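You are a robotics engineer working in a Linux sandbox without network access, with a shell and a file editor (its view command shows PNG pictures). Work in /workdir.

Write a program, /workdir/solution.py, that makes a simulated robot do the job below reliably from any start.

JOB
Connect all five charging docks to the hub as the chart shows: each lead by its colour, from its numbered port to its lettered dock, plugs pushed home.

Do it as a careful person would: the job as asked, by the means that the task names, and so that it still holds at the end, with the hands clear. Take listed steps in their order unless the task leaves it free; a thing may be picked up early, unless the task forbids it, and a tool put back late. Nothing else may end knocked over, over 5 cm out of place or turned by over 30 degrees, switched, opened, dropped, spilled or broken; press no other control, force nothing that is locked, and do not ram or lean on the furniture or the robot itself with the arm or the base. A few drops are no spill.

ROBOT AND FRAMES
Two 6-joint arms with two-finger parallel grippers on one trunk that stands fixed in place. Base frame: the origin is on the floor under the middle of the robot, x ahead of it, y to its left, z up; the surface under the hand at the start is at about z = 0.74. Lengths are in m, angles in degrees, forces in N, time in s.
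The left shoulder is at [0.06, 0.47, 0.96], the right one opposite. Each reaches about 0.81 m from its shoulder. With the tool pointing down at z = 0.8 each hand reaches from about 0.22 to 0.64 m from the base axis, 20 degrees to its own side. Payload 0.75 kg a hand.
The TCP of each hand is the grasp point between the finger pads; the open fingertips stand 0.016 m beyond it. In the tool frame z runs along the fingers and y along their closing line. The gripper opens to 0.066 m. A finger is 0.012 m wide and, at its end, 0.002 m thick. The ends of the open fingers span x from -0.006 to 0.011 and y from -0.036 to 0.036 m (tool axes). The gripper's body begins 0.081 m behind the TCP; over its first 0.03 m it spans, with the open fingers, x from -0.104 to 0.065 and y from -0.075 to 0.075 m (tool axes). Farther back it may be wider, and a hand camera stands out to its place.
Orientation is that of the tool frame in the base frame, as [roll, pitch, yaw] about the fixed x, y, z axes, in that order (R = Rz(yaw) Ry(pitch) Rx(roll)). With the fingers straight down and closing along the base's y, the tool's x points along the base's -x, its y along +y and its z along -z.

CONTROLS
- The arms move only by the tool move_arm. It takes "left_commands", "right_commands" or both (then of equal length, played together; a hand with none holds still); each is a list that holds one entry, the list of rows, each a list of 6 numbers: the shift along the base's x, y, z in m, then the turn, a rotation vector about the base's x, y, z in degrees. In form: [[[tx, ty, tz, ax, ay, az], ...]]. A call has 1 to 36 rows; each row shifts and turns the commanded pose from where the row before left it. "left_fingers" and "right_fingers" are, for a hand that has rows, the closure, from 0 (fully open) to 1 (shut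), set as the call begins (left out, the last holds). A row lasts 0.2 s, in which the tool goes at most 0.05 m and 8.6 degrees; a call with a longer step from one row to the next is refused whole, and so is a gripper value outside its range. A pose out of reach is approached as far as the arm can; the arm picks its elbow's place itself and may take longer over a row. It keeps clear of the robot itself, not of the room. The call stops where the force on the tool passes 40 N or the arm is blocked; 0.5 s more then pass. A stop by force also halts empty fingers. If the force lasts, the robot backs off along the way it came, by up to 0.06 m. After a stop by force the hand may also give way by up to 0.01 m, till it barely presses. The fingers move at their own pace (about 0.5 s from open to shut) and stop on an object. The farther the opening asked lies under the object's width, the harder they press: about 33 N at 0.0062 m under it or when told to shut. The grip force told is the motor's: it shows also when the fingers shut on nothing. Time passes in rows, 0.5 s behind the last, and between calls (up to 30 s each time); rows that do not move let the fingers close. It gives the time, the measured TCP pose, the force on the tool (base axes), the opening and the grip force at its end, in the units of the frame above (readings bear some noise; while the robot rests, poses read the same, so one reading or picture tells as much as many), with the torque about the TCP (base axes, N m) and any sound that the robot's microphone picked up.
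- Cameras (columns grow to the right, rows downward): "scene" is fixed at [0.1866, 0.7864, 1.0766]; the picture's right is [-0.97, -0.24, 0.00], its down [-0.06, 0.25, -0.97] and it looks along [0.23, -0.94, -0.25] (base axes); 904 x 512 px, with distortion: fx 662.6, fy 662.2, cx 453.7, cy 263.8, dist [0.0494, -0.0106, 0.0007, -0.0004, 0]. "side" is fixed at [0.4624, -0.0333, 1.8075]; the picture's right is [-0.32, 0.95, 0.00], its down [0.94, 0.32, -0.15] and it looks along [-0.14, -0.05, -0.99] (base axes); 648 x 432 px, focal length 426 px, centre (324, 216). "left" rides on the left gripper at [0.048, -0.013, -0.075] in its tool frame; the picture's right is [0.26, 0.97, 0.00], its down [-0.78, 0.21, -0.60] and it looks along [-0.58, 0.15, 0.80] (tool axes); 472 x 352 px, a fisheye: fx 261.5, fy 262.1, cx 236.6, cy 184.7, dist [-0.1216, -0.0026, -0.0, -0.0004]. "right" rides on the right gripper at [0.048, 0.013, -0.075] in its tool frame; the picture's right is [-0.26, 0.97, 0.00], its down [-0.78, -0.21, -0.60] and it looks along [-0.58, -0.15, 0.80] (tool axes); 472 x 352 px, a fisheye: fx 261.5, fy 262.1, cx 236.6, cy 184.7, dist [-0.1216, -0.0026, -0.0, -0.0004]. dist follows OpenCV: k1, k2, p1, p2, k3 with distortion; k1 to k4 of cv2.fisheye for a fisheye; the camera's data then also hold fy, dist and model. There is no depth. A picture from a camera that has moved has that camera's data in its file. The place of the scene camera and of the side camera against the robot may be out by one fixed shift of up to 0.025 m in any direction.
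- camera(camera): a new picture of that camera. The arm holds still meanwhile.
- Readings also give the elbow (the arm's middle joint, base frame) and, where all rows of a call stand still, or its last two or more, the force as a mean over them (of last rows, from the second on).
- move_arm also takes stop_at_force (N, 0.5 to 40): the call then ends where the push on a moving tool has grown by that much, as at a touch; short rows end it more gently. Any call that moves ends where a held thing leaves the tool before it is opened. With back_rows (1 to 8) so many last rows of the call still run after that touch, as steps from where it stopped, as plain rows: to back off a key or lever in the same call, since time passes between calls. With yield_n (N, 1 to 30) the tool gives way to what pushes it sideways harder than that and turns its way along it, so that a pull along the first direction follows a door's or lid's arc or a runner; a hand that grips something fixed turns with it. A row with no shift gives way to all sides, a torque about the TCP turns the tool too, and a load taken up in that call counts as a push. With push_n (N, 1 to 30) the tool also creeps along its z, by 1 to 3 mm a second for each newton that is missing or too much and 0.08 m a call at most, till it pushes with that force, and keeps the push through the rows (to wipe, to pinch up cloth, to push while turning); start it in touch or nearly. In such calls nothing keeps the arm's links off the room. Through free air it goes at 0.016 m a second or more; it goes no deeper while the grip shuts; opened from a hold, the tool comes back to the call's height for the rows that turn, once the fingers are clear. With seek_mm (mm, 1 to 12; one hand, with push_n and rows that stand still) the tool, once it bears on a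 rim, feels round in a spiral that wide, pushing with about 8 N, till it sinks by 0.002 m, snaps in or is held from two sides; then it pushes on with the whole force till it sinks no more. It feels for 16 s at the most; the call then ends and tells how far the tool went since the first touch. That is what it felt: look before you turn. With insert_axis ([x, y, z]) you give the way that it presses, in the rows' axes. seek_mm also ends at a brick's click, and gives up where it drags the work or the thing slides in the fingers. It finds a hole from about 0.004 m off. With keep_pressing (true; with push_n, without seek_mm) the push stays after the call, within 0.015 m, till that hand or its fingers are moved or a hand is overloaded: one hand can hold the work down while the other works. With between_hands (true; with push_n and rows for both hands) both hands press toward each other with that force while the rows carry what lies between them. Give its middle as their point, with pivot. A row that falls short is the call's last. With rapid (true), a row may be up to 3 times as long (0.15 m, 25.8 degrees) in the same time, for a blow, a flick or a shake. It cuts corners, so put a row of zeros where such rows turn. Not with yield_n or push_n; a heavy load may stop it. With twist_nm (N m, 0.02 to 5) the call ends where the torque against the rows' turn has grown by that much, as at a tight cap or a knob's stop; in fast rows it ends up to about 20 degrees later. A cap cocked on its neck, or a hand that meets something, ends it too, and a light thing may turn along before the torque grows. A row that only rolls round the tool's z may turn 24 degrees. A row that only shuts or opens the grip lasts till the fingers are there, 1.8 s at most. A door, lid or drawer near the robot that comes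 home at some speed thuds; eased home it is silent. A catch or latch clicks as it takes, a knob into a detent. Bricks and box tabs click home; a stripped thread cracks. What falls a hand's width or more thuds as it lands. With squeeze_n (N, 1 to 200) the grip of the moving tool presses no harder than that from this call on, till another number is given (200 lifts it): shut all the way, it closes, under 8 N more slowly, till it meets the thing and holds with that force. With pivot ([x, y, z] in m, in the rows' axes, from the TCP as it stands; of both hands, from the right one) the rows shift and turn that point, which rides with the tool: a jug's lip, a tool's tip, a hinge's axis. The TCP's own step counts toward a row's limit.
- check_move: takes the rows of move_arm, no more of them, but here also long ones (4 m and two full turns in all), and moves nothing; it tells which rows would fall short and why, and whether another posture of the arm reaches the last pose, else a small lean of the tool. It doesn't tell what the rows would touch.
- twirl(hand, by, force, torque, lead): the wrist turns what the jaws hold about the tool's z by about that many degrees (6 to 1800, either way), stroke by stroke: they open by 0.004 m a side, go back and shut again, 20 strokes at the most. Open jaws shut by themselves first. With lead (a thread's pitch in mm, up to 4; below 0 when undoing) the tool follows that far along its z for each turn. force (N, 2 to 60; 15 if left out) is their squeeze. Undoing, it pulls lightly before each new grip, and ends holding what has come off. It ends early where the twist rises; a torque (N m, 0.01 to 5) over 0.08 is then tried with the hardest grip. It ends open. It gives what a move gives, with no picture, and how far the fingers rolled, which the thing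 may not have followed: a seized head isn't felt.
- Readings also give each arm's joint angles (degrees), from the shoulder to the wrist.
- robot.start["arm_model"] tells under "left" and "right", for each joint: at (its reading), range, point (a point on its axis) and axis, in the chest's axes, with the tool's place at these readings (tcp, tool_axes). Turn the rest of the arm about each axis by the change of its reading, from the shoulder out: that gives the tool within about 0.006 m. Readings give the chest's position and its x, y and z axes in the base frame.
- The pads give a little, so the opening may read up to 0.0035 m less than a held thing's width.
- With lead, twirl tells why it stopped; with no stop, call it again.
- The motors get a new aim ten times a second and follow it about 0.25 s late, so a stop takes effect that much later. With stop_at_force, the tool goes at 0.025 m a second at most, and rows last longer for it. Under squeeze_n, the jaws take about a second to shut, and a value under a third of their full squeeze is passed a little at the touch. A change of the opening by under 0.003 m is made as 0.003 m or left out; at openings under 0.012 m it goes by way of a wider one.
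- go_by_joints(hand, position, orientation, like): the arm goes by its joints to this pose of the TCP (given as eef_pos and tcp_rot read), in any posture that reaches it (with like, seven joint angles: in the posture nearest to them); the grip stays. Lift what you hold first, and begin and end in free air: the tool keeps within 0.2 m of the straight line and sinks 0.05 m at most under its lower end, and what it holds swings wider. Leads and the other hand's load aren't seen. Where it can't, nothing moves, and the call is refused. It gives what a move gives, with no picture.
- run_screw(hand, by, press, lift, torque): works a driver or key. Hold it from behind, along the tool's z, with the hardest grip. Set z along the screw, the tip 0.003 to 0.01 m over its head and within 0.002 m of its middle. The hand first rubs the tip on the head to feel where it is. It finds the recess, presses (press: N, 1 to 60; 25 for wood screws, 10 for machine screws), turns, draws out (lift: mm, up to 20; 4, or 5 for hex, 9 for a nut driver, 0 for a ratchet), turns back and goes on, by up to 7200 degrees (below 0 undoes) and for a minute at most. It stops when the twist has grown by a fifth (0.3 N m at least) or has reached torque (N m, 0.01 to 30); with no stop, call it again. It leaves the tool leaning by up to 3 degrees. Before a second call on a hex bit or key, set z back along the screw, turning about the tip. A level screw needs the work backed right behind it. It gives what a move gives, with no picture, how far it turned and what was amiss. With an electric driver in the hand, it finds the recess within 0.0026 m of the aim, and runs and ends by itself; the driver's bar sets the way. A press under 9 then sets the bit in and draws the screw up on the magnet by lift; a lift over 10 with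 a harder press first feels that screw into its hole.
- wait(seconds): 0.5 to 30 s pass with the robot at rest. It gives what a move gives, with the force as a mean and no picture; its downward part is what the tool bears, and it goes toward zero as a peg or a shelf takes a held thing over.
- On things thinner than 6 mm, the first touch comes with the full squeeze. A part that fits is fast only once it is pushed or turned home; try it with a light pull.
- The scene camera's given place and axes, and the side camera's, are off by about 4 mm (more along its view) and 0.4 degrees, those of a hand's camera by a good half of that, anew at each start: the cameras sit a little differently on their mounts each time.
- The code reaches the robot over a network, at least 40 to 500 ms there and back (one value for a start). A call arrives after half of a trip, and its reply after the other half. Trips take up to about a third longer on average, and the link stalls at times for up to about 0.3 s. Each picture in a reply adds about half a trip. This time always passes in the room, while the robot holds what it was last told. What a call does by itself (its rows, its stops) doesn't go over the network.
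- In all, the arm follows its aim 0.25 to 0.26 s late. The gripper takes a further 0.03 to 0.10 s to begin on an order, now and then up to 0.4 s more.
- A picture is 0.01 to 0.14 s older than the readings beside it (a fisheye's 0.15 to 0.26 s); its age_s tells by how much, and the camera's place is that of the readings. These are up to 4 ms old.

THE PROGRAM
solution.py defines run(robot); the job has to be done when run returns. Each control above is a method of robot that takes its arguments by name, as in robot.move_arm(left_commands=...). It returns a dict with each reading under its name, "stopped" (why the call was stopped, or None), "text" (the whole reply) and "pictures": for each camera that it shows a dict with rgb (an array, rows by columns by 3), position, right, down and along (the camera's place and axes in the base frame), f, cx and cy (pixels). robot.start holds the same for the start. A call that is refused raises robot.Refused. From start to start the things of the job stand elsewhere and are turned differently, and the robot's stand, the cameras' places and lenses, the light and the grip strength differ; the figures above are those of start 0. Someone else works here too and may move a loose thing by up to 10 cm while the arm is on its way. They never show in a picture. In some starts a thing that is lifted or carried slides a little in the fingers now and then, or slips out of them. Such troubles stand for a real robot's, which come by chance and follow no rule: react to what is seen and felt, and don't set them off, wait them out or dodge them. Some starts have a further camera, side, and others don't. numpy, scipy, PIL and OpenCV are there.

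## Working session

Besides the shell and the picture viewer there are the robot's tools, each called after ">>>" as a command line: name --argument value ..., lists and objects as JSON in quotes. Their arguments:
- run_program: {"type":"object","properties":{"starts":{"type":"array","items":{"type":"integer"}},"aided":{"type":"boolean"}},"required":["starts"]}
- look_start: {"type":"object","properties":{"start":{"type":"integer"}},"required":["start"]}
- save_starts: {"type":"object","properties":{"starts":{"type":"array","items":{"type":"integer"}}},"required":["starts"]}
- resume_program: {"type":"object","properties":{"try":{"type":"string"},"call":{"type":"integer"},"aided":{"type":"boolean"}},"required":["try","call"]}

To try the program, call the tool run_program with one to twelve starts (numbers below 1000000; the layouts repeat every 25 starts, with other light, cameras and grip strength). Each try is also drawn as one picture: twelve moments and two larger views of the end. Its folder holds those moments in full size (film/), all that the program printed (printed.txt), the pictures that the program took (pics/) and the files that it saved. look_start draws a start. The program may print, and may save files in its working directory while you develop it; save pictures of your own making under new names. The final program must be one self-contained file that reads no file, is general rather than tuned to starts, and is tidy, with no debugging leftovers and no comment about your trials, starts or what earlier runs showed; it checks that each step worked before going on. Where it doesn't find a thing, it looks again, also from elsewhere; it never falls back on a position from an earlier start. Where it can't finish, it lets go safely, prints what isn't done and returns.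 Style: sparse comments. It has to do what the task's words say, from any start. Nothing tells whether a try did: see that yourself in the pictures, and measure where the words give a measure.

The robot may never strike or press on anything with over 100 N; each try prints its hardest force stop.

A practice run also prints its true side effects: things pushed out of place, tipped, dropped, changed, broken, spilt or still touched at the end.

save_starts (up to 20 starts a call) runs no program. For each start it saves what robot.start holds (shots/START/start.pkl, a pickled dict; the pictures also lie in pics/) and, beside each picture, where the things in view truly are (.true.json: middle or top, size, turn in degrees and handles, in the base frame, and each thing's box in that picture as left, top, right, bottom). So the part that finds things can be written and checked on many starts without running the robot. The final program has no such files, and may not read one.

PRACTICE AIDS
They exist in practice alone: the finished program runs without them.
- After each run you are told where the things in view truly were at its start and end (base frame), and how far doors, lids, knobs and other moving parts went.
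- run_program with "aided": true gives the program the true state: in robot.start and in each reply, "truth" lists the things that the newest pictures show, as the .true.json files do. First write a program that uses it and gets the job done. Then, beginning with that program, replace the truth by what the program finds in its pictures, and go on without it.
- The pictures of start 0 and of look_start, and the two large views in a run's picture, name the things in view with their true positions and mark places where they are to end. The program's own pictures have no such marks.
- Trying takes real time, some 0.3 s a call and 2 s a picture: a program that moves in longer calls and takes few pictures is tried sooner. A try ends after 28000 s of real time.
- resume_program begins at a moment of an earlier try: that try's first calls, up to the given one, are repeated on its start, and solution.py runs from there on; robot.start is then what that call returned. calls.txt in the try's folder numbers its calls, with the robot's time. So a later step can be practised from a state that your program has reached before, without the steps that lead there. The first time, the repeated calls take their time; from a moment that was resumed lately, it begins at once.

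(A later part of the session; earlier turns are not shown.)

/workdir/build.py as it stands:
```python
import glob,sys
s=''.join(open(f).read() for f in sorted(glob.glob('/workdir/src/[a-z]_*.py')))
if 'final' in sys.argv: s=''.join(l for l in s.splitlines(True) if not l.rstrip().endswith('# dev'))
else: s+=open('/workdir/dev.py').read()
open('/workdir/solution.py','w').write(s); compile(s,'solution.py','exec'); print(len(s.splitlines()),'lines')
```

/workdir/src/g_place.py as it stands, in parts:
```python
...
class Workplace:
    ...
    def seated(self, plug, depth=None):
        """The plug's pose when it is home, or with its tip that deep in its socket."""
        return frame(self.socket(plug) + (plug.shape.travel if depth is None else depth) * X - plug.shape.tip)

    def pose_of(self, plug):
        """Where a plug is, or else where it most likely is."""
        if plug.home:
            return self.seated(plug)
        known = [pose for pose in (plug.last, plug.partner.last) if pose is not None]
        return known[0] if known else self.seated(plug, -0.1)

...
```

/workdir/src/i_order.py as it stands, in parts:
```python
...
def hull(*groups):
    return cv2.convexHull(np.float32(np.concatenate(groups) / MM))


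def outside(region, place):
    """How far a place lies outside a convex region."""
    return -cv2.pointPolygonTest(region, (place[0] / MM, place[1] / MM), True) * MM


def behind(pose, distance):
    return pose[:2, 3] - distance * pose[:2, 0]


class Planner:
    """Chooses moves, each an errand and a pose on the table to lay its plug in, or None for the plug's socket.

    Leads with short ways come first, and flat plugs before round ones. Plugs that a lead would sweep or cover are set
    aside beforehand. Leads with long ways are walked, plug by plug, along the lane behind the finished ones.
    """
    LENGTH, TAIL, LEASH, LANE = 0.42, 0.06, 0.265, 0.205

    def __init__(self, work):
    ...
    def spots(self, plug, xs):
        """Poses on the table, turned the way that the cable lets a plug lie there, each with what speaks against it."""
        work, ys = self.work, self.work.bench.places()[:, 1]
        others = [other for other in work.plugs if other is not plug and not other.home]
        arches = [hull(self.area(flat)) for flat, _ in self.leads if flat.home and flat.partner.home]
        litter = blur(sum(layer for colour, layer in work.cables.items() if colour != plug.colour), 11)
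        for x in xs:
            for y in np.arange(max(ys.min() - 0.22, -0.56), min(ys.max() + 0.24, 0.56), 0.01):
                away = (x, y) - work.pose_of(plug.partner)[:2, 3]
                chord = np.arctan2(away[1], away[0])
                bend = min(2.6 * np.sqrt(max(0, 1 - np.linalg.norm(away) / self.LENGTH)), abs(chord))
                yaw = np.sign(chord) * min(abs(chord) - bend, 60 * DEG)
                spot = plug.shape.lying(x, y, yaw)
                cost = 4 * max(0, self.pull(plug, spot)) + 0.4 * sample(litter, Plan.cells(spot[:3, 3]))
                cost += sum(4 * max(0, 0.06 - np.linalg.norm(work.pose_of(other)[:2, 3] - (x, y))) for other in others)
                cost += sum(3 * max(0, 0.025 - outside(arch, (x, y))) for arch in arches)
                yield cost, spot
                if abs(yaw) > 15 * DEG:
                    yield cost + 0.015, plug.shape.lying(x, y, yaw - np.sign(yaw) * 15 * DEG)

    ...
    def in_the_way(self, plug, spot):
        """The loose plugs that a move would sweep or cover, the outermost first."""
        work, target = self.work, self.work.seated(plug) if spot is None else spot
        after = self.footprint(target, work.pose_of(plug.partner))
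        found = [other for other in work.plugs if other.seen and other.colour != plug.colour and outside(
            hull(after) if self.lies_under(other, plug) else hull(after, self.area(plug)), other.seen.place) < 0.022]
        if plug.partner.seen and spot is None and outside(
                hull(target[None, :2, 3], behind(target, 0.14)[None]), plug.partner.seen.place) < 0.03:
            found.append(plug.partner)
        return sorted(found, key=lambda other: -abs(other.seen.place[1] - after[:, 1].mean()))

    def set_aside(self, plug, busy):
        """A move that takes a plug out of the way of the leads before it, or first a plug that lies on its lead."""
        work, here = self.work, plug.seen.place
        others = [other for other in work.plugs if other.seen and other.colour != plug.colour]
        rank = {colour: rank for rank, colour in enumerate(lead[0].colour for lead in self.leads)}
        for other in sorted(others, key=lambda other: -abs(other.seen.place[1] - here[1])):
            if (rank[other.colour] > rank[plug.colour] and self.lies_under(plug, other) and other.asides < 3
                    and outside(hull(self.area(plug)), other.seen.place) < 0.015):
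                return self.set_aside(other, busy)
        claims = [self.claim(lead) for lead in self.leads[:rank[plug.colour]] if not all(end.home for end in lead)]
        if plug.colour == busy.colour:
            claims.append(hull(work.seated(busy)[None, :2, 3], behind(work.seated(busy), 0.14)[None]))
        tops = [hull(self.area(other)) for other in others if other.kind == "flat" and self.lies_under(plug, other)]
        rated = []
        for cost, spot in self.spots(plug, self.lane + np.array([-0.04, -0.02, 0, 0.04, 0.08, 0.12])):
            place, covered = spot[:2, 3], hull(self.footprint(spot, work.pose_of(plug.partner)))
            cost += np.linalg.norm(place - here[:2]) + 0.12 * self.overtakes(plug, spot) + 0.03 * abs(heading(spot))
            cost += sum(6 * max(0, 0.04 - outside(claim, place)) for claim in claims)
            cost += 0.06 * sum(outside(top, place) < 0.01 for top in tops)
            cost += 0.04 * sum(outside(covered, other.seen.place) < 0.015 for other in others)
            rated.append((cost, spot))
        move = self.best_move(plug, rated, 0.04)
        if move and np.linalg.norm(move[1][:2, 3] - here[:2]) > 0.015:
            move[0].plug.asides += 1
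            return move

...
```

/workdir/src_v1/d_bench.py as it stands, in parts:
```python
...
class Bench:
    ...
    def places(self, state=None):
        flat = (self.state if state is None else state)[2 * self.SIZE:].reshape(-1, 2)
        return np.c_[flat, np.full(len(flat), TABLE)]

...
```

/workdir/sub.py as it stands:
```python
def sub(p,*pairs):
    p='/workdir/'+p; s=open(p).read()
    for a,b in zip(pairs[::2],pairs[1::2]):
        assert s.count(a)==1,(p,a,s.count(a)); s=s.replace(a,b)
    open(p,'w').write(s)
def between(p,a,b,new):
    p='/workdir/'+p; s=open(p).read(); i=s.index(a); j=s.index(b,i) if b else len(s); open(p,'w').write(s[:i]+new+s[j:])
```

View /workdir/v/b.png

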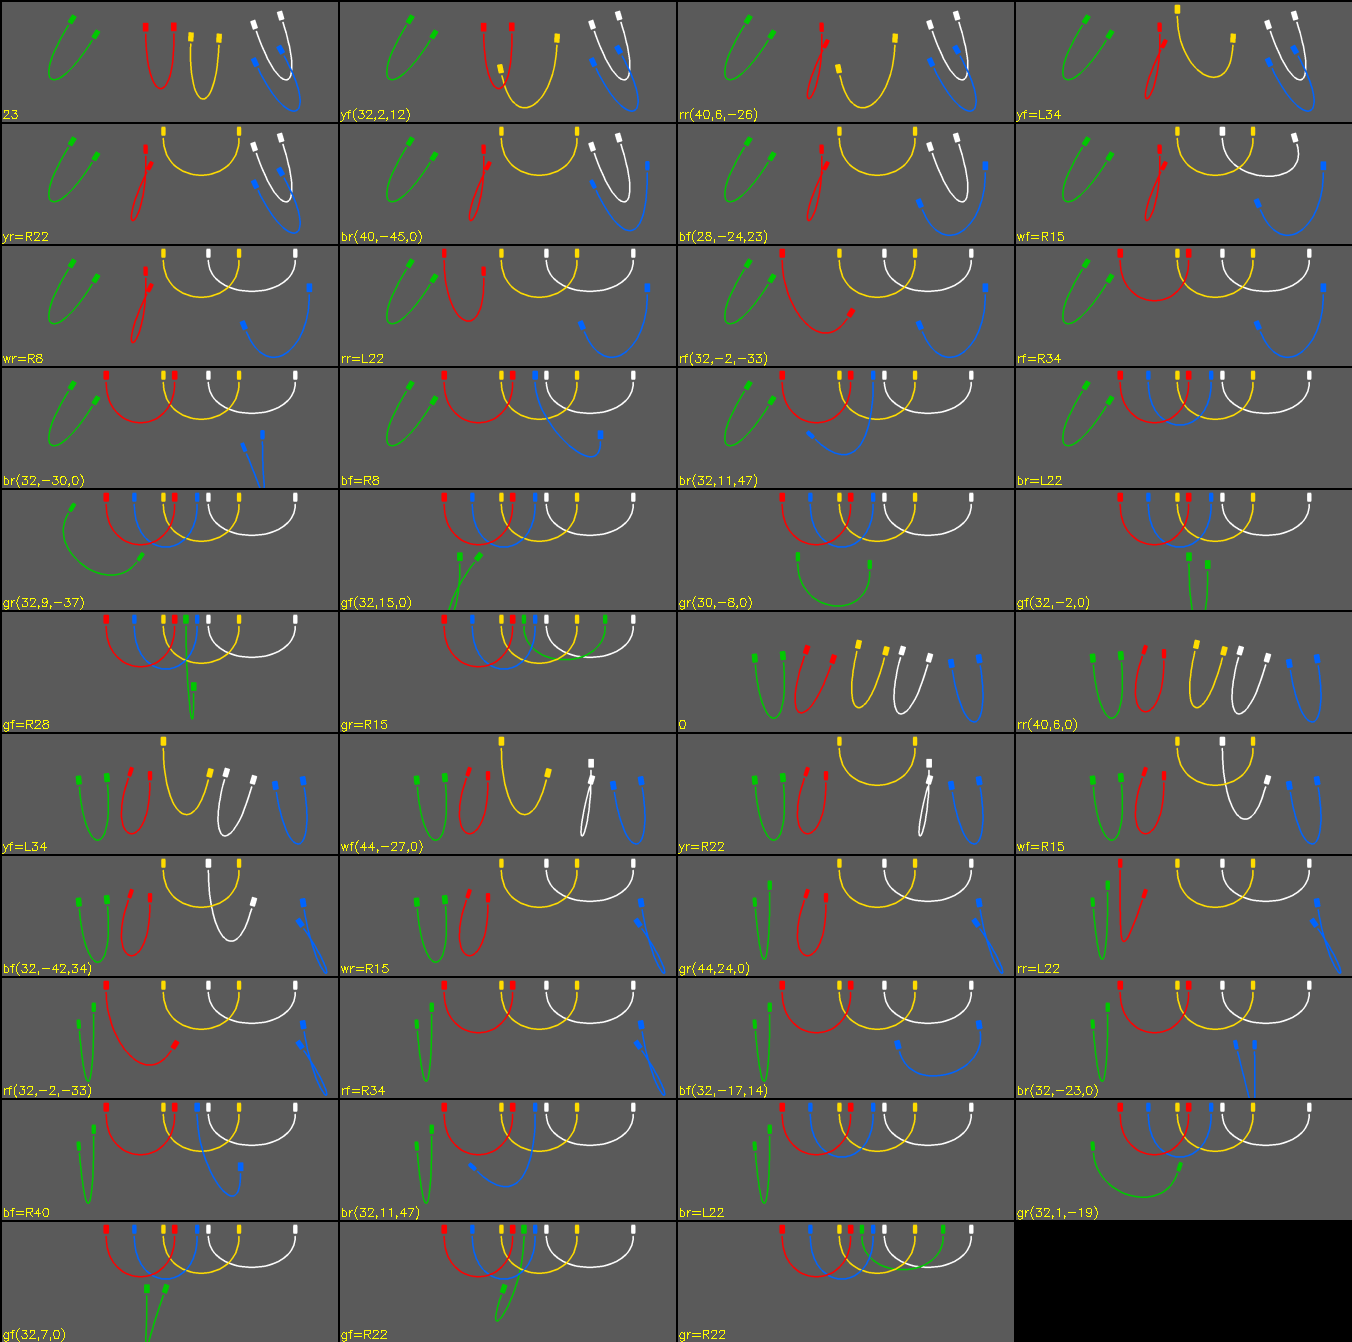

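```bash
cd /workdir; python3 - <<'E'
from sub import *
sub('src/i_order.py','''class Planner:''','''def tail(pose, length):
    return hull([pose[:2, 3], behind(pose, length)])


class Planner:''',
'''                cost += sum(3 * max(0, 0.025 - outside(arch''','''                cost += 4 * max(0, 0.03 - outside(tail(spot, 0.1), partner[:2, 3]), 0.03 - outside(tail(partner, 0.1), (x, y)))
                cost += sum(3 * max(0, 0.025 - outside(arch''',
'''                away = (x, y) - work.pose_of(plug.partner)[:2, 3]''','''                away = (x, y) - partner[:2, 3]''',
'''        work, ys = self.work, self.work.bench.places()[:, 1]
''','''        work, ys, partner = self.work, self.work.bench.places()[:, 1], self.work.pose_of(plug.partner)
''',
'''        if plug.partner.seen and spot is None and outside(
                hull(target[None, :2, 3], behind(target, 0.14)[None]), plug.partner.seen.place) < 0.03:''','''        if plug.partner.seen and spot is None and outside(tail(target, 0.14), plug.partner.seen.place) < 0.03:''',
'''hull(work.seated(busy)[None, :2, 3], behind(work.seated(busy), 0.14)[None])''','tail(work.seated(busy), 0.14)')
E
python3 p1.py 2 3 5 7 9 > v/o1.txt & python3 p1.py 0 12 18 4 24; wait; cat v/o1.txt; python3 build.py
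```

```text
0 o -0.05 20 16s rr(40,6,0) yf=L34 wf(28,-20,22) yr=R22 wf=R8 bf(30,-39,23) wr=R15 gr(44,24,0) rr=L22 rf(32,-2,-33) rf=R34 bf(32,-17,14) br(32,-23,0) bf=R40 br(32,11,47) br=L22 gr(32,1,-19) gf(32,7,0) gf=R22 gr=R22
12 o 0.1 19 10s wf=L34 bf(36,-29,0) wr=R22 rr(30,20,-22) yf=L22 yr(32,-7,-51) yr=R28 rf=L15 gr(40,40,-1) rr=L8 gr(32,20,-32) gf=L15 gr(32,-9,-46) gr=R22 bf(32,-3,16) br(32,-9,0) bf=L22 br(32,17,48) br=L22
18 o 0.1 21 11s rf(36,21,21) rr(28,15,-13) yf=L22 yr=R34 br(40,-29,0) bf(28,-23,31) wf(32,3,31) wf=L34 wr=R22 rf=L22 gf(44,40,0) gr(30,37,-47) rr=L15 gr(32,13,-33) gf=L8 gr(32,-15,-53) gr=R22 bf(32,-1,23) br(32,-7,0) bf=L22 br=L28
4 o 0 18 9s rr(32,14,-44) yf=L22 wf(36,-22,28) yr=R22 wf=R15 bf(30,-35,3) wr=R8 gr(30,3,-12) rf=L34 gf(40,29,0) rr=L8 gf=L40 gr=R22 bf(32,-10,20) br(32,-16,0) bf=R34 br(32,16,47) br=L22
24 o 0 19 10s rr(32,10,-33) yf=L34 wf(28,-16,33) yr=R22 bf(32,-6,26) wf=R15 br(30,-36,-14) wr=R8 rf=L28 gf(44,29,0) gr(30,28,-54) rr=L15 br(32,-12,0) bf=R28 br(32,16,47) br=L22 gr(32,2,-33) gf=L40 gr=R15
2 o 0 18 9s rr(36,11,-37) yf=L34 yr=R22 wf=R22 bf(40,-40,27) wr=R8 rf=L28 gr(28,27,-45) rr=L15 gr(32,2,-19) gf=L40 gr=R22 bf(32,-22,16) br(32,-28,0) bf(32,-4,0) bf=R34 br(32,16,47) br=L22
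3 o 0 19 10s wf=R22 bf(36,-41,39) wr=R15 rf(40,17,0) rr(28,-7,-27) yf=L28 yr(32,-17,-51) yr=R22 rf=L34 rr=L22 bf(32,-10,25) br(32,-16,0) bf=R40 br(32,16,47) br=L22 gf(32,35,41) gr(32,3,-17) gf=L40 gr=R22
5 o 0 19 9s rr(32,9,-20) yf=L22 bf(28,0,26) wf(40,-20,9) yr=R22 wf=R40 br(28,-30,-10) wr=R15 rf=L34 gr(44,29,-10) rr=L22 bf=R34 br(32,15,46) br=L22 gr(32,12,-47) gf(32,18,0) gf=L40 gr(30,-11,-56) gr=R22
7 o 0 20 11s rr(32,12,-32) yf=L28 wr(44,-22,0) wf(30,-16,38) yr=R28 wf=R15 bf(44,-39,0) wr=R15 rf=L34 gf(44,29,0) gr(30,28,-54) rr=L8 gr(32,2,-33) gf=L40 gr=R15 bf(32,-12,17) br(32,-18,0) bf=R34 br(32,16,47) br=L22
9 o -0.1 21 11s rf(40,0,0) rr(28,-3,-41) yf=R34 wf(30,-27,32) yr=R22 wf=R8 bf(32,-46,46) wr=R8 rf=R22 gf(44,19,0) gr(30,18,-54) rr=L22 gr(32,-8,-33) gf(32,-2,0) gf=R22 gr=R15 bf(32,-26,26) br(32,-32,0) bf=R8 br(32,6,47) br=L28
1885 lines
```

>>> run_program --starts '[2,3,0,10,5,12,24,9]' --aided true

```text
start 2: the program ran to its end; ended at 1159 s after 968 calls; force stops 5, the hardest at 48 N; side effects: none; picture: runs/015_start2/film.png
truly, at the start (base frame, m): red lead middle [0.305, 0.114, 0.742]; red flat plug middle [0.43, 0.119, 0.745], turned -109.0 degrees; red round plug middle [0.401, 0.034, 0.746], turned -109.0 degrees; blue lead middle [0.342, -0.426, 0.742]; blue flat plug middle [0.431, -0.338, 0.745], turned -67.0 degrees; blue round plug middle [0.467, -0.421, 0.746], turned -67.0 degrees; yellow lead middle [0.334, -0.073, 0.742]; yellow flat plug middle [0.444, -0.013, 0.745], turned -83.0 degrees; yellow round plug middle [0.455, -0.103, 0.746], turned -83.0 degrees; green lead middle [0.275, 0.259, 0.742]; green flat plug middle [0.397, 0.287, 0.745], turned -98.0 degrees; green round plug middle [0.384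, 0.198, 0.746], turned -98.0 degrees; white lead middle [0.332, -0.268, 0.742]; white flat plug middle [0.442, -0.207, 0.745], turned -82.0 degrees; white round plug middle [0.455, -0.296, 0.746], turned -82.0 degrees; docked battery middle [0.572, -0.175, 0.805], turned -90.0 degrees
truly, at the end (base frame, m): red lead middle [0.431, 0.14, 0.761]; red flat plug middle [0.51, 0.031, 0.774], turned -90.0 degrees; red round plug middle [0.51, 0.25, 0.775], turned -89.0 degrees; blue lead middle [0.3, -0.348, 0.742]; blue flat plug middle [0.324, -0.198, 0.745], turned -42.0 degrees; blue round plug middle [0.458, -0.417, 0.746], turned -104.0 degrees; yellow lead middle [0.41, -0.055, 0.754]; yellow flat plug middle [0.51, 0.067, 0.774], turned -90.0 degrees; yellow round plug middle [0.51, -0.175, 0.774], turned -91.0 degrees; green lead middle [0.413, -0.134, 0.758]; green flat plug middle [0.51, -0.005, 0.774], turned -90.0 degrees; green round plug middle [0.51, -0.265, 0.775], turned -91.0 degrees; white lead middle [0.417, -0.213, 0.756]; white flat plug middle [0.51, -0.078, 0.774], turned -89.0 degrees; white round plug middle [0.51, -0.355, 0.774], turned -92.0 degrees; docked battery middle [0.572, -0.355, 0.805], turned -90.0 degrees
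330 the white lead's round plug does not go into its socket
448 the white lead's round plug does not show between the fingers
679 the red lead's round plug does not go into its socket
776 the green lead's round plug does not show from close by
977 the green lead's round plug does not go into its socket
1158 not done: the blue lead's flat plug is not home
1158 not done: the blue lead's round plug is not home
1158 calls 968 time 1158.5 cpu 80.675666563

start 3: the program ran to its end; ended at 860 s after 517 calls; force stops 0; side effects: none; picture: runs/015_start3/film.png
truly, at the start (base frame, m): red lead middle [0.259, 0.095, 0.743]; red flat plug middle [0.384, 0.104, 0.745], turned -106.0 degrees; red round plug middle [0.357, 0.019, 0.746], turned -108.0 degrees; blue lead middle [0.346, -0.32, 0.744]; blue flat plug middle [0.472, -0.34, 0.745], turned -120.0 degrees; blue round plug middle [0.424, -0.414, 0.746], turned -122.0 degrees; yellow lead middle [0.357, 0.081, 0.742]; yellow flat plug middle [0.475, 0.104, 0.745], turned -104.0 degrees; yellow round plug middle [0.468, 0.014, 0.746], turned -100.0 degrees; green lead middle [0.36, 0.344, 0.742]; green flat plug middle [0.482, 0.375, 0.745], turned -97.0 degrees; green round plug middle [0.471, 0.286, 0.746], turned -97.0 degrees; white lead middle [0.34, -0.256, 0.742]; white flat plug middle [0.437, -0.175, 0.745], turned -72.0 degrees; white round plug middle [0.465, -0.261, 0.746], turned -73.0 degrees; docked battery middle [0.572, -0.175, 0.805], turned -90.0 degrees
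truly, at the end (base frame, m): red lead middle [0.427, 0.152, 0.77]; red flat plug middle [0.51, 0.031, 0.774], turned -90.0 degrees; red round plug middle [0.51, 0.25, 0.775], turned -90.0 degrees; blue lead middle [0.437, 0.094, 0.767]; blue flat plug middle [0.51, -0.041, 0.774], turned -90.0 degrees; blue round plug middle [0.51, 0.16, 0.775], turned -95.0 degrees; yellow lead middle [0.41, -0.054, 0.755]; yellow flat plug middle [0.51, 0.067, 0.774], turned -90.0 degrees; yellow round plug middle [0.511, -0.175, 0.774], turned -90.0 degrees; green lead middle [0.413, -0.133, 0.759]; green flat plug middle [0.51, -0.005, 0.774], turned -90.0 degrees; green round plug middle [0.51, -0.265, 0.775], turned -91.0 degrees; white lead middle [0.418, -0.217, 0.756]; white flat plug middle [0.51, -0.078, 0.774], turned -90.0 degrees; white round plug middle [0.51, -0.355, 0.775], turned -90.0 degrees; docked battery middle [0.572, -0.355, 0.805], turned -90.0 degrees
104 another lead lies by the blue lead's flat plug
177 another lead lies by the red lead's flat plug
435 another lead lies by the blue lead's round plug
466 another lead lies by the blue lead's round plug
545 another lead lies by the blue lead's flat plug
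608 the blue lead's round plug cannot be taken up
626 another lead lies by the blue lead's round plug
763 the green lead's round plug does not show from close by
860 calls 517 time 859.9 cpu 73.52144392

start 0: the program ran to its end; ended at 1171 s after 917 calls; force stops 0; side effects: none; picture: runs/015_start0/film.png
truly, at the start (base frame, m): red lead middle [0.288, 0.118, 0.742]; red flat plug middle [0.413, 0.122, 0.745], turned -109.0 degrees; red round plug middle [0.383, 0.037, 0.746], turned -109.0 degrees; blue lead middle [0.261, -0.404, 0.742]; blue flat plug middle [0.369, -0.341, 0.745], turned -81.0 degrees; blue round plug middle [0.384, -0.43, 0.746], turned -81.0 degrees; yellow lead middle [0.306, -0.061, 0.742]; yellow flat plug middle [0.43, -0.044, 0.745], turned -103.0 degrees; yellow round plug middle [0.409, -0.132, 0.746], turned -104.0 degrees; green lead middle [0.273, 0.232, 0.742]; green flat plug middle [0.386, 0.288, 0.745], turned -85.0 degrees; green round plug middle [0.394, 0.198, 0.746], turned -85.0 degrees; white lead middle [0.285, -0.197, 0.742]; white flat plug middle [0.41, -0.184, 0.745], turned -105.0 degrees; white round plug middle [0.387, -0.271, 0.746], turned -105.0 degrees; docked battery middle [0.572, -0.225, 0.805], turned -90.0 degrees
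truly, at the end (base frame, m): red lead middle [0.373, 0.122, 0.754]; red flat plug middle [0.318, -0.026, 0.745], turned -174.0 degrees; red round plug middle [0.511, 0.2, 0.774], turned -89.0 degrees; blue lead middle [0.239, -0.464, 0.742]; blue flat plug middle [0.294, -0.384, 0.745], turned -69.0 degrees; blue round plug middle [0.381, -0.431, 0.746], turned -70.0 degrees; yellow lead middle [0.41, -0.104, 0.755]; yellow flat plug middle [0.51, 0.017, 0.774], turned -90.0 degrees; yellow round plug middle [0.511, -0.225, 0.774], turned -90.0 degrees; green lead middle [0.3, 0.237, 0.742]; green flat plug middle [0.386, 0.288, 0.745], turned -86.0 degrees; green round plug middle [0.437, 0.25, 0.746], turned -76.0 degrees; white lead middle [0.417, -0.265, 0.757]; white flat plug middle [0.51, -0.128, 0.774], turned -89.0 degrees; white round plug middle [0.51, -0.405, 0.775], turned -91.0 degrees; docked battery middle [0.572, -0.405, 0.805], turned -90.0 degrees
394 the white lead's round plug does not go into its socket
547 the white lead's round plug does not go into its socket
1171 not done: the red lead's flat plug is not home
1171 not done: the green lead's flat plug is not home
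1171 not done: the green lead's round plug is not home
1171 not done: the blue lead's flat plug is not home
1171 not done: the blue lead's round plug is not home
1171 calls 917 time 1170.9 cpu 119.797841166

start 10: the program ran to its end; ended at 1156 s after 1041 calls; force stops 0; side effects: none; picture: runs/015_start10/film.png
truly, at the start (base frame, m): red lead middle [0.271, 0.125, 0.743]; red flat plug middle [0.388, 0.166, 0.745], turned -92.0 degrees; red round plug middle [0.387, 0.075, 0.746], turned -93.0 degrees; blue lead middle [0.365, -0.344, 0.742]; blue flat plug middle [0.478, -0.289, 0.745], turned -85.0 degrees; blue round plug middle [0.486, -0.379, 0.746], turned -85.0 degrees; yellow lead middle [0.341, 0.047, 0.742]; yellow flat plug middle [0.453, 0.081, 0.745], turned -104.0 degrees; yellow round plug middle [0.46, -0.01, 0.746], turned -93.0 degrees; green lead middle [0.295, 0.255, 0.742]; green flat plug middle [0.368, 0.357, 0.745], turned -56.0 degrees; green round plug middle [0.418, 0.282, 0.746], turned -56.0 degrees; white lead middle [0.264, -0.168, 0.742]; white flat plug middle [0.368, -0.098, 0.745], turned -77.0 degrees; white round plug middle [0.388, -0.186, 0.746], turned -77.0 degrees; docked battery middle [0.572, -0.125, 0.805], turned -90.0 degrees
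truly, at the end (base frame, m): red lead middle [0.431, 0.19, 0.759]; red flat plug middle [0.51, 0.081, 0.774], turned -90.0 degrees; red round plug middle [0.511, 0.3, 0.774], turned -90.0 degrees; blue lead middle [0.303, -0.227, 0.742]; blue flat plug middle [0.319, -0.056, 0.745], turned -32.0 degrees; blue round plug middle [0.447, -0.343, 0.746], turned -121.0 degrees; yellow lead middle [0.41, -0.005, 0.754]; yellow flat plug middle [0.511, 0.117, 0.774], turned -90.0 degrees; yellow round plug middle [0.51, -0.125, 0.775], turned -90.0 degrees; green lead middle [0.432, -0.084, 0.774]; green flat plug middle [0.51, 0.045, 0.774], turned -90.0 degrees; green round plug middle [0.511, -0.215, 0.774], turned -92.0 degrees; white lead middle [0.418, -0.168, 0.756]; white flat plug middle [0.51, -0.027, 0.774], turned -90.0 degrees; white round plug middle [0.51, -0.305, 0.775], turned -91.0 degrees; docked battery middle [0.572, -0.305, 0.805], turned -90.0 degrees
1156 not done: the blue lead's flat plug is not home
1156 not done: the blue lead's round plug is not home
1156 calls 1041 time 1155.7 cpu 132.759277273

start 5: the program ran to its end; ended at 1283 s after 841 calls; force stops 60, the hardest at 60 N; side effects: none; picture: runs/015_start5/film.png
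truly, at the start (base frame, m): red lead middle [0.3, 0.078, 0.742]; red flat plug middle [0.408, 0.141, 0.745], turned -81.0 degrees; red round plug middle [0.423, 0.052, 0.746], turned -81.0 degrees; blue lead middle [0.253, -0.218, 0.742]; blue flat plug middle [0.379, -0.218, 0.745], turned -111.0 degrees; blue round plug middle [0.347, -0.302, 0.746], turned -111.0 degrees; yellow lead middle [0.328, -0.074, 0.742]; yellow flat plug middle [0.429, 0.0, 0.745], turned -75.0 degrees; yellow round plug middle [0.453, -0.087, 0.746], turned -75.0 degrees; green lead middle [0.381, 0.351, 0.742]; green flat plug middle [0.506, 0.338, 0.745], turned -117.0 degrees; green round plug middle [0.466, 0.258, 0.746], turned -117.0 degrees; white lead middle [0.333, -0.181, 0.744]; white flat plug middle [0.447, -0.139, 0.745], turned -90.0 degrees; white round plug middle [0.447, -0.229, 0.746], turned -90.0 degrees; docked battery middle [0.572, -0.265, 0.805], turned -90.0 degrees
truly, at the end (base frame, m): red lead middle [0.432, 0.14, 0.758]; red flat plug middle [0.51, 0.031, 0.774], turned -90.0 degrees; red round plug middle [0.51, 0.25, 0.775], turned -90.0 degrees; blue lead middle [0.44, 0.014, 0.76]; blue flat plug middle [0.51, -0.041, 0.774], turned -90.0 degrees; blue round plug middle [0.511, 0.16, 0.774], turned -93.0 degrees; yellow lead middle [0.41, -0.05, 0.753]; yellow flat plug middle [0.51, 0.067, 0.774], turned -90.0 degrees; yellow round plug middle [0.511, -0.175, 0.774], turned -91.0 degrees; green lead middle [0.372, -0.101, 0.754]; green flat plug middle [0.51, -0.006, 0.774], turned -87.0 degrees; green round plug middle [0.336, -0.161, 0.746], turned 102.0 degrees; white lead middle [0.423, -0.204, 0.755]; white flat plug middle [0.51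, -0.077, 0.774], turned -90.0 degrees; white round plug middle [0.51, -0.355, 0.774], turned -91.0 degrees; docked battery middle [0.572, -0.355, 0.805], turned -90.0 degrees
108 another lead lies by the yellow lead's flat plug
152 another lead lies by the blue lead's flat plug
184 the white lead's flat plug is not where it was
417 the blue lead's round plug is not where it was
488 the blue lead's round plug does not show from close by
502 the blue lead's round plug does not show from close by
516 the blue lead's round plug does not show from close by
531 the blue lead's round plug does not show from close by
704 the green lead's round plug is not where it was
823 the right arm was stopped: stopped in row 4 (right hand): the force on the tool passed its limit at 40 N (the readings are from after the stop); the commanded pose is now the measured one
898 the right arm was stopped: stopped in row 4 (right hand): the force on the tool passed its limit at 40 N (the readings are from after the stop); the commanded pose is now the measured one
985 the right arm was stopped: stopped in row 4 (right hand): the force on the tool passed its limit at 40 N (the readings are from after the stop); the commanded pose is now the measured one
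1134 the green lead's round plug does not go into its socket
1277 the green lead's round plug does not go into its socket
1283 not done: the green lead's round plug is not home
1283 calls 841 time 1282.8 cpu 91.256143205

start 12: the program ran to its end; ended at 1176 s after 789 calls; force stops 11, the hardest at 45 N; side effects: none; picture: runs/015_start12/film.png
truly, at the start (base frame, m): red lead middle [0.257, 0.182, 0.743]; red flat plug middle [0.372, 0.227, 0.745], turned -92.0 degrees; red round plug middle [0.374, 0.121, 0.746], turned -98.0 degrees; blue lead middle [0.29, -0.289, 0.742]; blue flat plug middle [0.409, -0.249, 0.745], turned -92.0 degrees; blue round plug middle [0.405, -0.339, 0.746], turned -92.0 degrees; yellow lead middle [0.348, 0.11, 0.742]; yellow flat plug middle [0.435, 0.198, 0.745], turned -70.0 degrees; yellow round plug middle [0.474, 0.117, 0.746], turned -67.0 degrees; green lead middle [0.327, 0.439, 0.742]; green flat plug middle [0.452, 0.443, 0.745], turned -109.0 degrees; green round plug middle [0.423, 0.358, 0.746], turned -109.0 degrees; white lead middle [0.338, -0.047, 0.742]; white flat plug middle [0.463, -0.039, 0.745], turned -107.0 degrees; white round plug middle [0.437, -0.125, 0.746], turned -107.0 degrees; docked battery middle [0.572, -0.075, 0.805], turned -90.0 degrees
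truly, at the end (base frame, m): red lead middle [0.454, 0.277, 0.758]; red flat plug middle [0.51, 0.132, 0.774], turned -91.0 degrees; red round plug middle [0.511, 0.35, 0.774], turned -88.0 degrees; blue lead middle [0.353, 0.123, 0.75]; blue flat plug middle [0.51, 0.059, 0.774], turned -90.0 degrees; blue round plug middle [0.297, 0.183, 0.746], turned 18.0 degrees; yellow lead middle [0.41, 0.045, 0.755]; yellow flat plug middle [0.51, 0.167, 0.774], turned -90.0 degrees; yellow round plug middle [0.511, -0.075, 0.774], turned -90.0 degrees; green lead middle [0.413, -0.033, 0.756]; green flat plug middle [0.51, 0.095, 0.774], turned -90.0 degrees; green round plug middle [0.511, -0.165, 0.774], turned -90.0 degrees; white lead middle [0.418, -0.116, 0.756]; white flat plug middle [0.511, 0.023, 0.774], turned -90.0 degrees; white round plug middle [0.51, -0.255, 0.775], turned -90.0 degrees; docked battery middle [0.572, 0.35, 0.805], turned -90.0 degrees
351 the red lead's round plug does not show from close by
530 the red lead's round plug does not go into its socket
545 the red lead's round plug does not show from close by
570 the red lead's round plug does not show from close by
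573 the left arm was stopped: stopped in row 6 (left hand): the force on the tool passed its limit at 45 N (the readings are from after the stop); the commanded pose is now the measured one
703 the green lead's round plug is not where it was
710 the green lead's round plug does not show from close by
792 another lead lies by the blue lead's flat plug
1168 the blue lead's round plug does not go into its socket
1176 not done: the blue lead's round plug is not home
1176 calls 789 time 1176.4 cpu 77.118934456

start 24: the program ran to its end; ended at 1217 s after 725 calls; force stops 0; side effects: none; picture: runs/015_start24/film.png
truly, at the start (base frame, m): red lead middle [0.278, 0.112, 0.742]; red flat plug middle [0.402, 0.121, 0.745], turned -107.0 degrees; red round plug middle [0.377, 0.035, 0.746], turned -107.0 degrees; blue lead middle [0.336, -0.232, 0.743]; blue flat plug middle [0.462, -0.212, 0.745], turned -99.0 degrees; blue round plug middle [0.438, -0.299, 0.746], turned -96.0 degrees; yellow lead middle [0.321, -0.044, 0.742]; yellow flat plug middle [0.444, -0.027, 0.745], turned -103.0 degrees; yellow round plug middle [0.424, -0.115, 0.746], turned -103.0 degrees; green lead middle [0.331, 0.157, 0.744]; green flat plug middle [0.413, 0.227, 0.745], turned -54.0 degrees; green round plug middle [0.466, 0.154, 0.746], turned -54.0 degrees; white lead middle [0.296, -0.233, 0.743]; white flat plug middle [0.392, -0.155, 0.745], turned -77.0 degrees; white round plug middle [0.426, -0.253, 0.746], turned -80.0 degrees; docked battery middle [0.572, 0.16, 0.805], turned -90.0 degrees
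truly, at the end (base frame, m): red lead middle [0.442, 0.169, 0.762]; red flat plug middle [0.51, 0.031, 0.774], turned -90.0 degrees; red round plug middle [0.51, 0.25, 0.774], turned -90.0 degrees; blue lead middle [0.449, 0.096, 0.762]; blue flat plug middle [0.51, -0.041, 0.774], turned -90.0 degrees; blue round plug middle [0.51, 0.16, 0.775], turned -94.0 degrees; yellow lead middle [0.41, -0.055, 0.753]; yellow flat plug middle [0.51, 0.067, 0.774], turned -90.0 degrees; yellow round plug middle [0.511, -0.175, 0.774], turned -90.0 degrees; green lead middle [0.416, -0.122, 0.759]; green flat plug middle [0.51, -0.005, 0.774], turned -90.0 degrees; green round plug middle [0.507, -0.265, 0.773], turned -89.0 degrees; white lead middle [0.418, -0.215, 0.757]; white flat plug middle [0.51, -0.077, 0.774], turned -90.0 degrees; white round plug middle [0.51, -0.355, 0.775], turned -91.0 degrees; docked battery middle [0.572, -0.355, 0.805], turned -90.0 degrees
328 another lead lies by the red lead's flat plug
418 the red lead's round plug is not where it was
490 another lead lies by the blue lead's flat plug
553 the blue lead's round plug cannot be taken up
720 the right arm was stopped: stopped in row 6 (right hand): the held thing left the tool; the commanded pose is now the measured one
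843 the green lead's round plug cannot be taken up
971 the green lead's round plug cannot be taken up
1087 the green lead's round plug cannot be taken up
1213 the green lead's round plug cannot be taken up
1217 not done: the green lead's round plug is not home
1217 calls 725 time 1217.2 cpu 99.188773079

start 9: the program ran to its end; ended at 639 s after 525 calls; force stops 0; side effects: none; picture: runs/015_start9/film.png
truly, at the start (base frame, m): red lead middle [0.34, -0.075, 0.742]; red flat plug middle [0.464, -0.064, 0.745], turned -106.0 degrees; red round plug middle [0.44, -0.15, 0.746], turned -108.0 degrees; blue lead middle [0.322, -0.508, 0.742]; blue flat plug middle [0.396, -0.407, 0.745], turned -57.0 degrees; blue round plug middle [0.445, -0.482, 0.746], turned -57.0 degrees; yellow lead middle [0.338, -0.136, 0.743]; yellow flat plug middle [0.458, -0.106, 0.745], turned -96.0 degrees; yellow round plug middle [0.449, -0.195, 0.746], turned -96.0 degrees; green lead middle [0.343, 0.053, 0.742]; green flat plug middle [0.422, 0.151, 0.745], turned -60.0 degrees; green round plug middle [0.467, 0.073, 0.746], turned -60.0 degrees; white lead middle [0.312, -0.276, 0.742]; white flat plug middle [0.432, -0.241, 0.745], turned -95.0 degrees; white round plug middle [0.424, -0.331, 0.746], turned -95.0 degrees; docked battery middle [0.572, 0.06, 0.805], turned -90.0 degrees
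truly, at the end (base frame, m): red lead middle [0.437, 0.028, 0.762]; red flat plug middle [0.51, -0.069, 0.774], turned -91.0 degrees; red round plug middle [0.511, 0.15, 0.774], turned -90.0 degrees; blue lead middle [0.409, -0.022, 0.765]; blue flat plug middle [0.51, -0.141, 0.774], turned -90.0 degrees; blue round plug middle [0.511, 0.06, 0.775], turned -21.0 degrees; yellow lead middle [0.432, -0.117, 0.759]; yellow flat plug middle [0.51, -0.033, 0.774], turned -90.0 degrees; yellow round plug middle [0.51, -0.274, 0.774], turned -93.0 degrees; green lead middle [0.414, -0.237, 0.756]; green flat plug middle [0.51, -0.105, 0.774], turned -90.0 degrees; green round plug middle [0.511, -0.365, 0.775], turned -89.0 degrees; white lead middle [0.418, -0.316, 0.756]; white flat plug middle [0.51, -0.178, 0.774], turned -90.0 degrees; white round plug middle [0.51, -0.455, 0.775], turned -90.0 degrees; docked battery middle [0.572, -0.365, 0.805], turned -90.0 degrees
84 the yellow lead's flat plug is not where it was
239 another lead lies by the red lead's flat plug
338 the red lead's round plug is not where it was
389 the green lead's flat plug is not where it was
446 the green lead's round plug does not show from close by
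639 calls 525 time 639.4 cpu 69.707178826
```

```bash
cd /workdir; ls runs/015_start2; for s in 2 0 10; do echo == $s; grep -E "^the |^##|STOP" runs/015_start$s/notes.txt | sed -E "s/the (\w)\w+ lead's (\w)\w+ plug/\1\2/; s/array//; s/ +/ /g" | cut -c1-150; done
```

```text
calls.txt
film
film.png
log.pkl
notes.txt
pics
printed.txt
solution.py
== 2
rr A left 15 from [406. 36. 746.] -19 via (([366.4, 110. ]), -34)
yf 1 right 28 from [450. -12. 745.] 9 via (([326.4, 60. ]), 25)
yf 1 left 28 from [329. 65. 745.] 43 via None
yr C right 22 from [ 460. -100. 746.] 5 via None
wf 5 right 22 from [ 447. -206. 745.] 3 via None
bf 4 right 0 from [ 436. -338. 745.] 23 via (([ 406.4, -400. ]), 26)
wr E right 8 from [ 460. -294. 746.] 8 via None
## wr does not go into its socket
wr E right 15 from [ 461. -296. 746.] -36 via None
 STOP 357 right stopped in row 3 (right hand): the force on the tool passed its limit at 48 N (the readings are from after the stop); the commanded po
 STOP 358 right stopped in row 3 (right hand): the force on the tool passed its limit at 40 N (the readings are from after the stop); the commanded po
 STOP 359 right stopped in row 3 (right hand): the force on the tool passed its limit at 46 N (the readings are from after the stop); the commanded po
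## wr does not show between the fingers
wr E right 15 from [ 459. -291. 746.] -32 via None
rf 2 left 28 from [434. 121. 745.] -20 via None
gr D left 0 from [389. 199. 746.] -8 via (([306.4, 270. ]), -38)
rr A left 8 from [384. 86. 746.] 83 via None
 STOP 540 left stopped in row 2 (left hand): the force on the tool passed its limit at 40 N (the readings are from after the stop); the commanded pose
 STOP 541 left stopped in row 3 (left hand): the force on the tool passed its limit at 44 N (the readings are from after the stop); the commanded pose
## rr does not go into its socket
rr A left 8 from [384. 93. 746.] 84 via None
gr D left 0 from [305. 269. 746.] -36 via (([326.4, 20. ]), -19)
gf 3 left 40 from [401. 288. 745.] -5 via None
gr D right 15 from [328. 19. 746.] -37 via None
## gr does not show from close by
gr D right 8 from [324. -10. 746.] -61 via None
## gr does not go into its socket
gr D right 8 from [322. -12. 746.] -65 via None
bf 4 right 0 from [ 406. -399. 745.] 24 via (([ 326.4, -190. ]), 19)
bf 4 right 8 from [ 327. -189. 745.] 51 via (([ 326.4, -200. ]), 17)
bf 4 right 8 from [ 328. -200. 745.] 47 via (([ 326.4, -200. ]), 17)
bf 4 right 8 from [ 330. -199. 745.] 47 via (([ 326.4, -200. ]), 17)
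bf 4 right 8 from [ 328. -200. 745.] 47 via (([ 326.4, -200. ]), 17)
bf 4 right 8 from [ 328. -200. 745.] 47 via (([ 326.4, -200. ]), 17)
bf 4 right 8 from [ 329. -200. 745.] 47 via (([ 326.4, -200. ]), 17)
bf 4 right 8 from [ 328. -199. 745.] 47 via (([ 326.4, -200. ]), 17)
## not done: bf is not home
## not done: br is not home
## calls 968 time 1158.5 cpu 80.7
== 0
rr A left 22 from [379. 39. 746.] -20 via (([396., 60.]), 0)
yf 1 left 34 from [426. -42. 745.] -16 via None
wf 5 right 0 from [ 407. -182. 745.] -20 via (([ 296., -220.]), 22)
yr C right 22 from [ 408. -131. 746.] -28 via None
wf 5 right 8 from [ 297. -221. 745.] 21 via None
bf 4 right 0 from [ 363. -339. 745.] 7 via (([ 296., -380.]), 21)
wr E right 15 from [ 384. -268. 746.] -17 via None
## wr does not go into its socket
wr E right 15 from [ 382. -272. 746.] -37 via None
## wr does not go into its socket
wr E right 15 from [ 380. -271. 746.] -40 via None
gr D left 15 from [390. 200. 746.] 8 via (([436., 250.]), 0)
rr A left 22 from [397. 57. 746.] -3 via None
rf 2 left 15 from [409. 123. 745.] -17 via (([316., -30.]), -50)
rf 2 left 22 from [319. -15. 745.] -104 via (([316., -10.]), -33)
rf 2 left 22 from [317. -6. 745.] -88 via (([316., -10.]), -33)
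rf 2 left 22 from [344. -12. 745.] -89 via (([316., -30.]), -50)
rf 2 left 22 from [317. -22. 745.] -89 via (([316., -20.]), -34)
rf 2 left 22 from [318. -16. 745.] -84 via (([316., -10.]), -33)
rf 2 left 22 from [316. -6. 745.] -80 via (([316., -10.]), -33)
rf 2 left 22 from [317. -7. 745.] -80 via (([316., -10.]), -33)
rf 2 left 22 from [317. -7. 745.] -80 via (([316., -10.]), -33)
rf 2 left 22 from [317. -7. 745.] -80 via (([316., -30.]), -50)
rf 2 left 22 from [317. -23. 745.] -85 via (([316., -20.]), -34)
rf 2 left 22 from [315. -14. 745.] -81 via (([316., -10.]), -33)
rf 2 left 22 from [317. -6. 745.] -79 via (([316., -30.]), -50)
rf 2 left 22 from [319. -23. 745.] -84 via (([316., -30.]), -50)
rf 2 left 22 from [318. -24. 745.] -84 via (([316., -30.]), -50)
rf 2 left 22 from [317. -25. 745.] -84 via (([316., -30.]), -50)
rf 2 left 22 from [316. -26. 745.] -85 via (([316., -30.]), -50)
rf 2 left 22 from [317. -25. 745.] -84 via (([316., -30.]), -50)
rf 2 left 22 from [318. -23. 745.] -84 via (([316., -30.]), -50)
rf 2 left 22 from [315. -24. 745.] -84 via (([316., -30.]), -50)
rf 2 left 22 from [316. -24. 745.] -84 via (([316., -30.]), -50)
rf 2 left 22 from [316. -26. 745.] -84 via (([316., -30.]), -50)
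rf 2 left 22 from [317. -26. 745.] -85 via (([316., -30.]), -50)
rf 2 left 22 from [315. -23. 745.] -84 via (([316., -30.]), -50)
rf 2 left 22 from [317. -25. 745.] -84 via (([316., -30.]), -50)
rf 2 left 22 from [315. -24. 745.] -84 via (([316., -30.]), -50)
## not done: rf is not home
## not done: gf is not home
## not done: gr is not home
## not done: bf is not home
## not done: br is not home
## calls 917 time 1170.9 cpu 119.8
== 10
rr A left 22 from [389. 71. 746.] -3 via (([441.2, 138. ]), 0)
yf 1 left 22 from [456. 76. 745.] -13 via None
wf 5 right 22 from [ 372. -103. 745.] 12 via (([ 301.2, -111.8]), 12)
yr C right 22 from [461. -13. 746.] -5 via None
wf 5 right 34 from [ 307. -108. 745.] 15 via None
bf 4 right 8 from [ 480. -294. 745.] 3 via (([ 441.2, -351. ]), 3)
wr E right 15 from [ 391. -190. 746.] 11 via None
rf 2 left 28 from [391. 162. 745.] -4 via None
gr D left 8 from [418. 276. 746.] 36 via (([441.2, 329.7]), 0)
rr A left 22 from [439. 136. 746.] 12 via None
gf 3 left 34 from [369. 356. 745.] 36 via None
gr D left 46 from [437. 327. 746.] 36 via (([ 296.2, -179.9]), -58)
gr D right 22 from [ 294. -179. 746.] -56 via None
bf 4 right 8 from [ 439. -352. 745.] -3 via (([ 321.2, -129.7]), 29)
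bf 4 right 8 from [ 323. -130. 745.] 59 via (([321.2, -79.7]), 51)
bf 4 right 15 from [322. -81. 745.] 68 via (([ 321.2, -109.7]), 29)
bf 4 right 8 from [ 324. -110. 745.] 63 via (([321.2, -89.7]), 30)
bf 4 right 15 from [325. -87. 745.] 65 via (([321.2, -99.6]), 28)
bf 4 right 8 from [324. -98. 745.] 60 via (([321.2, -59.6]), 35)
bf 4 right 15 from [322. -60. 745.] 67 via (([321.2, -59.6]), 35)
bf 4 right 15 from [323. -60. 745.] 65 via (([321.2, -59.6]), 35)
bf 4 right 15 from [323. -61. 745.] 63 via (([321.2, -59.7]), 35)
bf 4 right 15 from [323. -60. 745.] 63 via (([321.2, -59.7]), 35)
bf 4 right 15 from [322. -59. 745.] 60 via (([321.2, -59.7]), 35)
bf 4 right 15 from [322. -59. 745.] 63 via (([321.2, -59.7]), 35)
bf 4 right 15 from [322. -61. 745.] 63 via (([321.2, -59.7]), 35)
bf 4 right 15 from [325. -59. 745.] 60 via (([321.2, -59.7]), 35)
bf 4 right 15 from [323. -60. 745.] 63 via (([321.2, -59.7]), 35)
bf 4 right 15 from [323. -60. 745.] 59 via (([321.2, -59.7]), 35)
bf 4 right 15 from [322. -60. 745.] 61 via (([321.2, -59.8]), 35)
bf 4 right 15 from [323. -60. 745.] 60 via (([321.2, -59.8]), 35)
bf 4 right 15 from [323. -60. 745.] 60 via (([321.2, -59.8]), 35)
bf 4 right 15 from [323. -60. 745.] 59 via (([321.2, -59.8]), 35)
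bf 4 right 15 from [322. -63. 745.] 59 via (([321.2, -59.8]), 35)
bf 4 right 15 from [323. -60. 745.] 59 via (([321.2, -59.8]), 35)
bf 4 right 15 from [323. -63. 745.] 60 via (([321.2, -59.8]), 35)
bf 4 right 15 from [321. -61. 745.] 59 via (([321.2, -59.8]), 35)
bf 4 right 15 from [322. -59. 745.] 59 via (([321.2, -59.8]), 35)
bf 4 right 15 from [323. -62. 745.] 59 via (([321.2, -59.8]), 35)
bf 4 right 15 from [322. -60. 745.] 59 via (([321.2, -59.9]), 35)
bf 4 right 15 from [322. -61. 745.] 60 via (([321.2, -59.9]), 35)
bf 4 right 15 from [323. -59. 745.] 59 via (([321.2, -59.9]), 35)
bf 4 right 15 from [321. -60. 745.] 59 via (([321.2, -59.9]), 35)
bf 4 right 15 from [320. -61. 745.] 59 via (([321.2, -59.9]), 35)
bf 4 right 15 from [322. -61. 745.] 59 via (([321.2, -59.9]), 35)
bf 4 right 15 from [323. -60. 745.] 56 via (([321.2, -59.9]), 35)
bf 4 right 15 from [323. -60. 745.] 56 via (([321.2, -59.9]), 35)
bf 4 right 15 from [322. -60. 745.] 59 via (([321.2, -59.9]), 35)
bf 4 right 15 from [322. -58. 745.] 59 via (([321.2, -59.9]), 35)
bf 4 right 15 from [322. -61. 745.] 56 via (([321.2, -59.9]), 35)
bf 4 right 15 from [321. -60. 745.] 56 via (([321.2, -59.9]), 35)
bf 4 right 15 from [321. -60. 745.] 59 via (([321.2, -59.9]), 35)
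bf 4 right 15 from [324. -61. 745.] 59 via (([321.2, -59.9]), 35)
bf 4 right 15 from [322. -59. 745.] 56 via (([321.2, -59.9]), 35)
bf 4 right 15 from [322. -61. 745.] 56 via (([321.2, -59.9]), 35)
## not done: bf is not home
## not done: br is not home
## calls 1041 time 1155.7 cpu 132.8
```

```bash
cd /workdir; cat ins.py; cat sv.py
```

```text
import re,sys,glob
for run in sys.argv[1:]:
  for f in sorted(glob.glob(f'runs/{run}*/printed.txt')):
    cur=''; line=None; print(f)
    for l in open(f):
        m=re.match(r"the (\w+) lead's (\w+) plug (\w) (\w+) (\d+) from",l)
        if m: cur=m[1][:1]+m[2][:1]+m[3]+m[4][:1]+m[5]
        n=[float(x) for x in re.findall(r'-?\d+\.?\d*',l)]
        if l.startswith('   aim'):
            line=f'{cur} aim {n[1]:+.1f} {n[2]:+.1f} at {n[4]:+.1f} {n[5]:+.1f} |'; P=[]
        elif l.startswith('   touch'): pass
        elif l.startswith('    push'): P.append(n+['SNAP' in l])
        elif line:
            p=P[0]
            print(line,f'{p[2]:+.1f} {p[3]:+.1f} |',' '.join(f'{q[1]:.1f}'+'*'*q[-1] for q in P)); line=None
        if l.startswith('  gap'): print('      ',l.strip())
exec(open('/workdir/lib.py').read())
D=load(sys.argv[1]); idx=[int(i) for i in sys.argv[2].split(',')]; k=float(sys.argv[3]) if len(sys.argv)>3 else 1; n=int(sys.argv[4]) if len(sys.argv)>4 else 3
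crop=[int(i) for i in sys.argv[5].split(',')] if len(sys.argv)>5 else None
show([draw(D['views'][i],k,crop,i) for i in idx],n)
```

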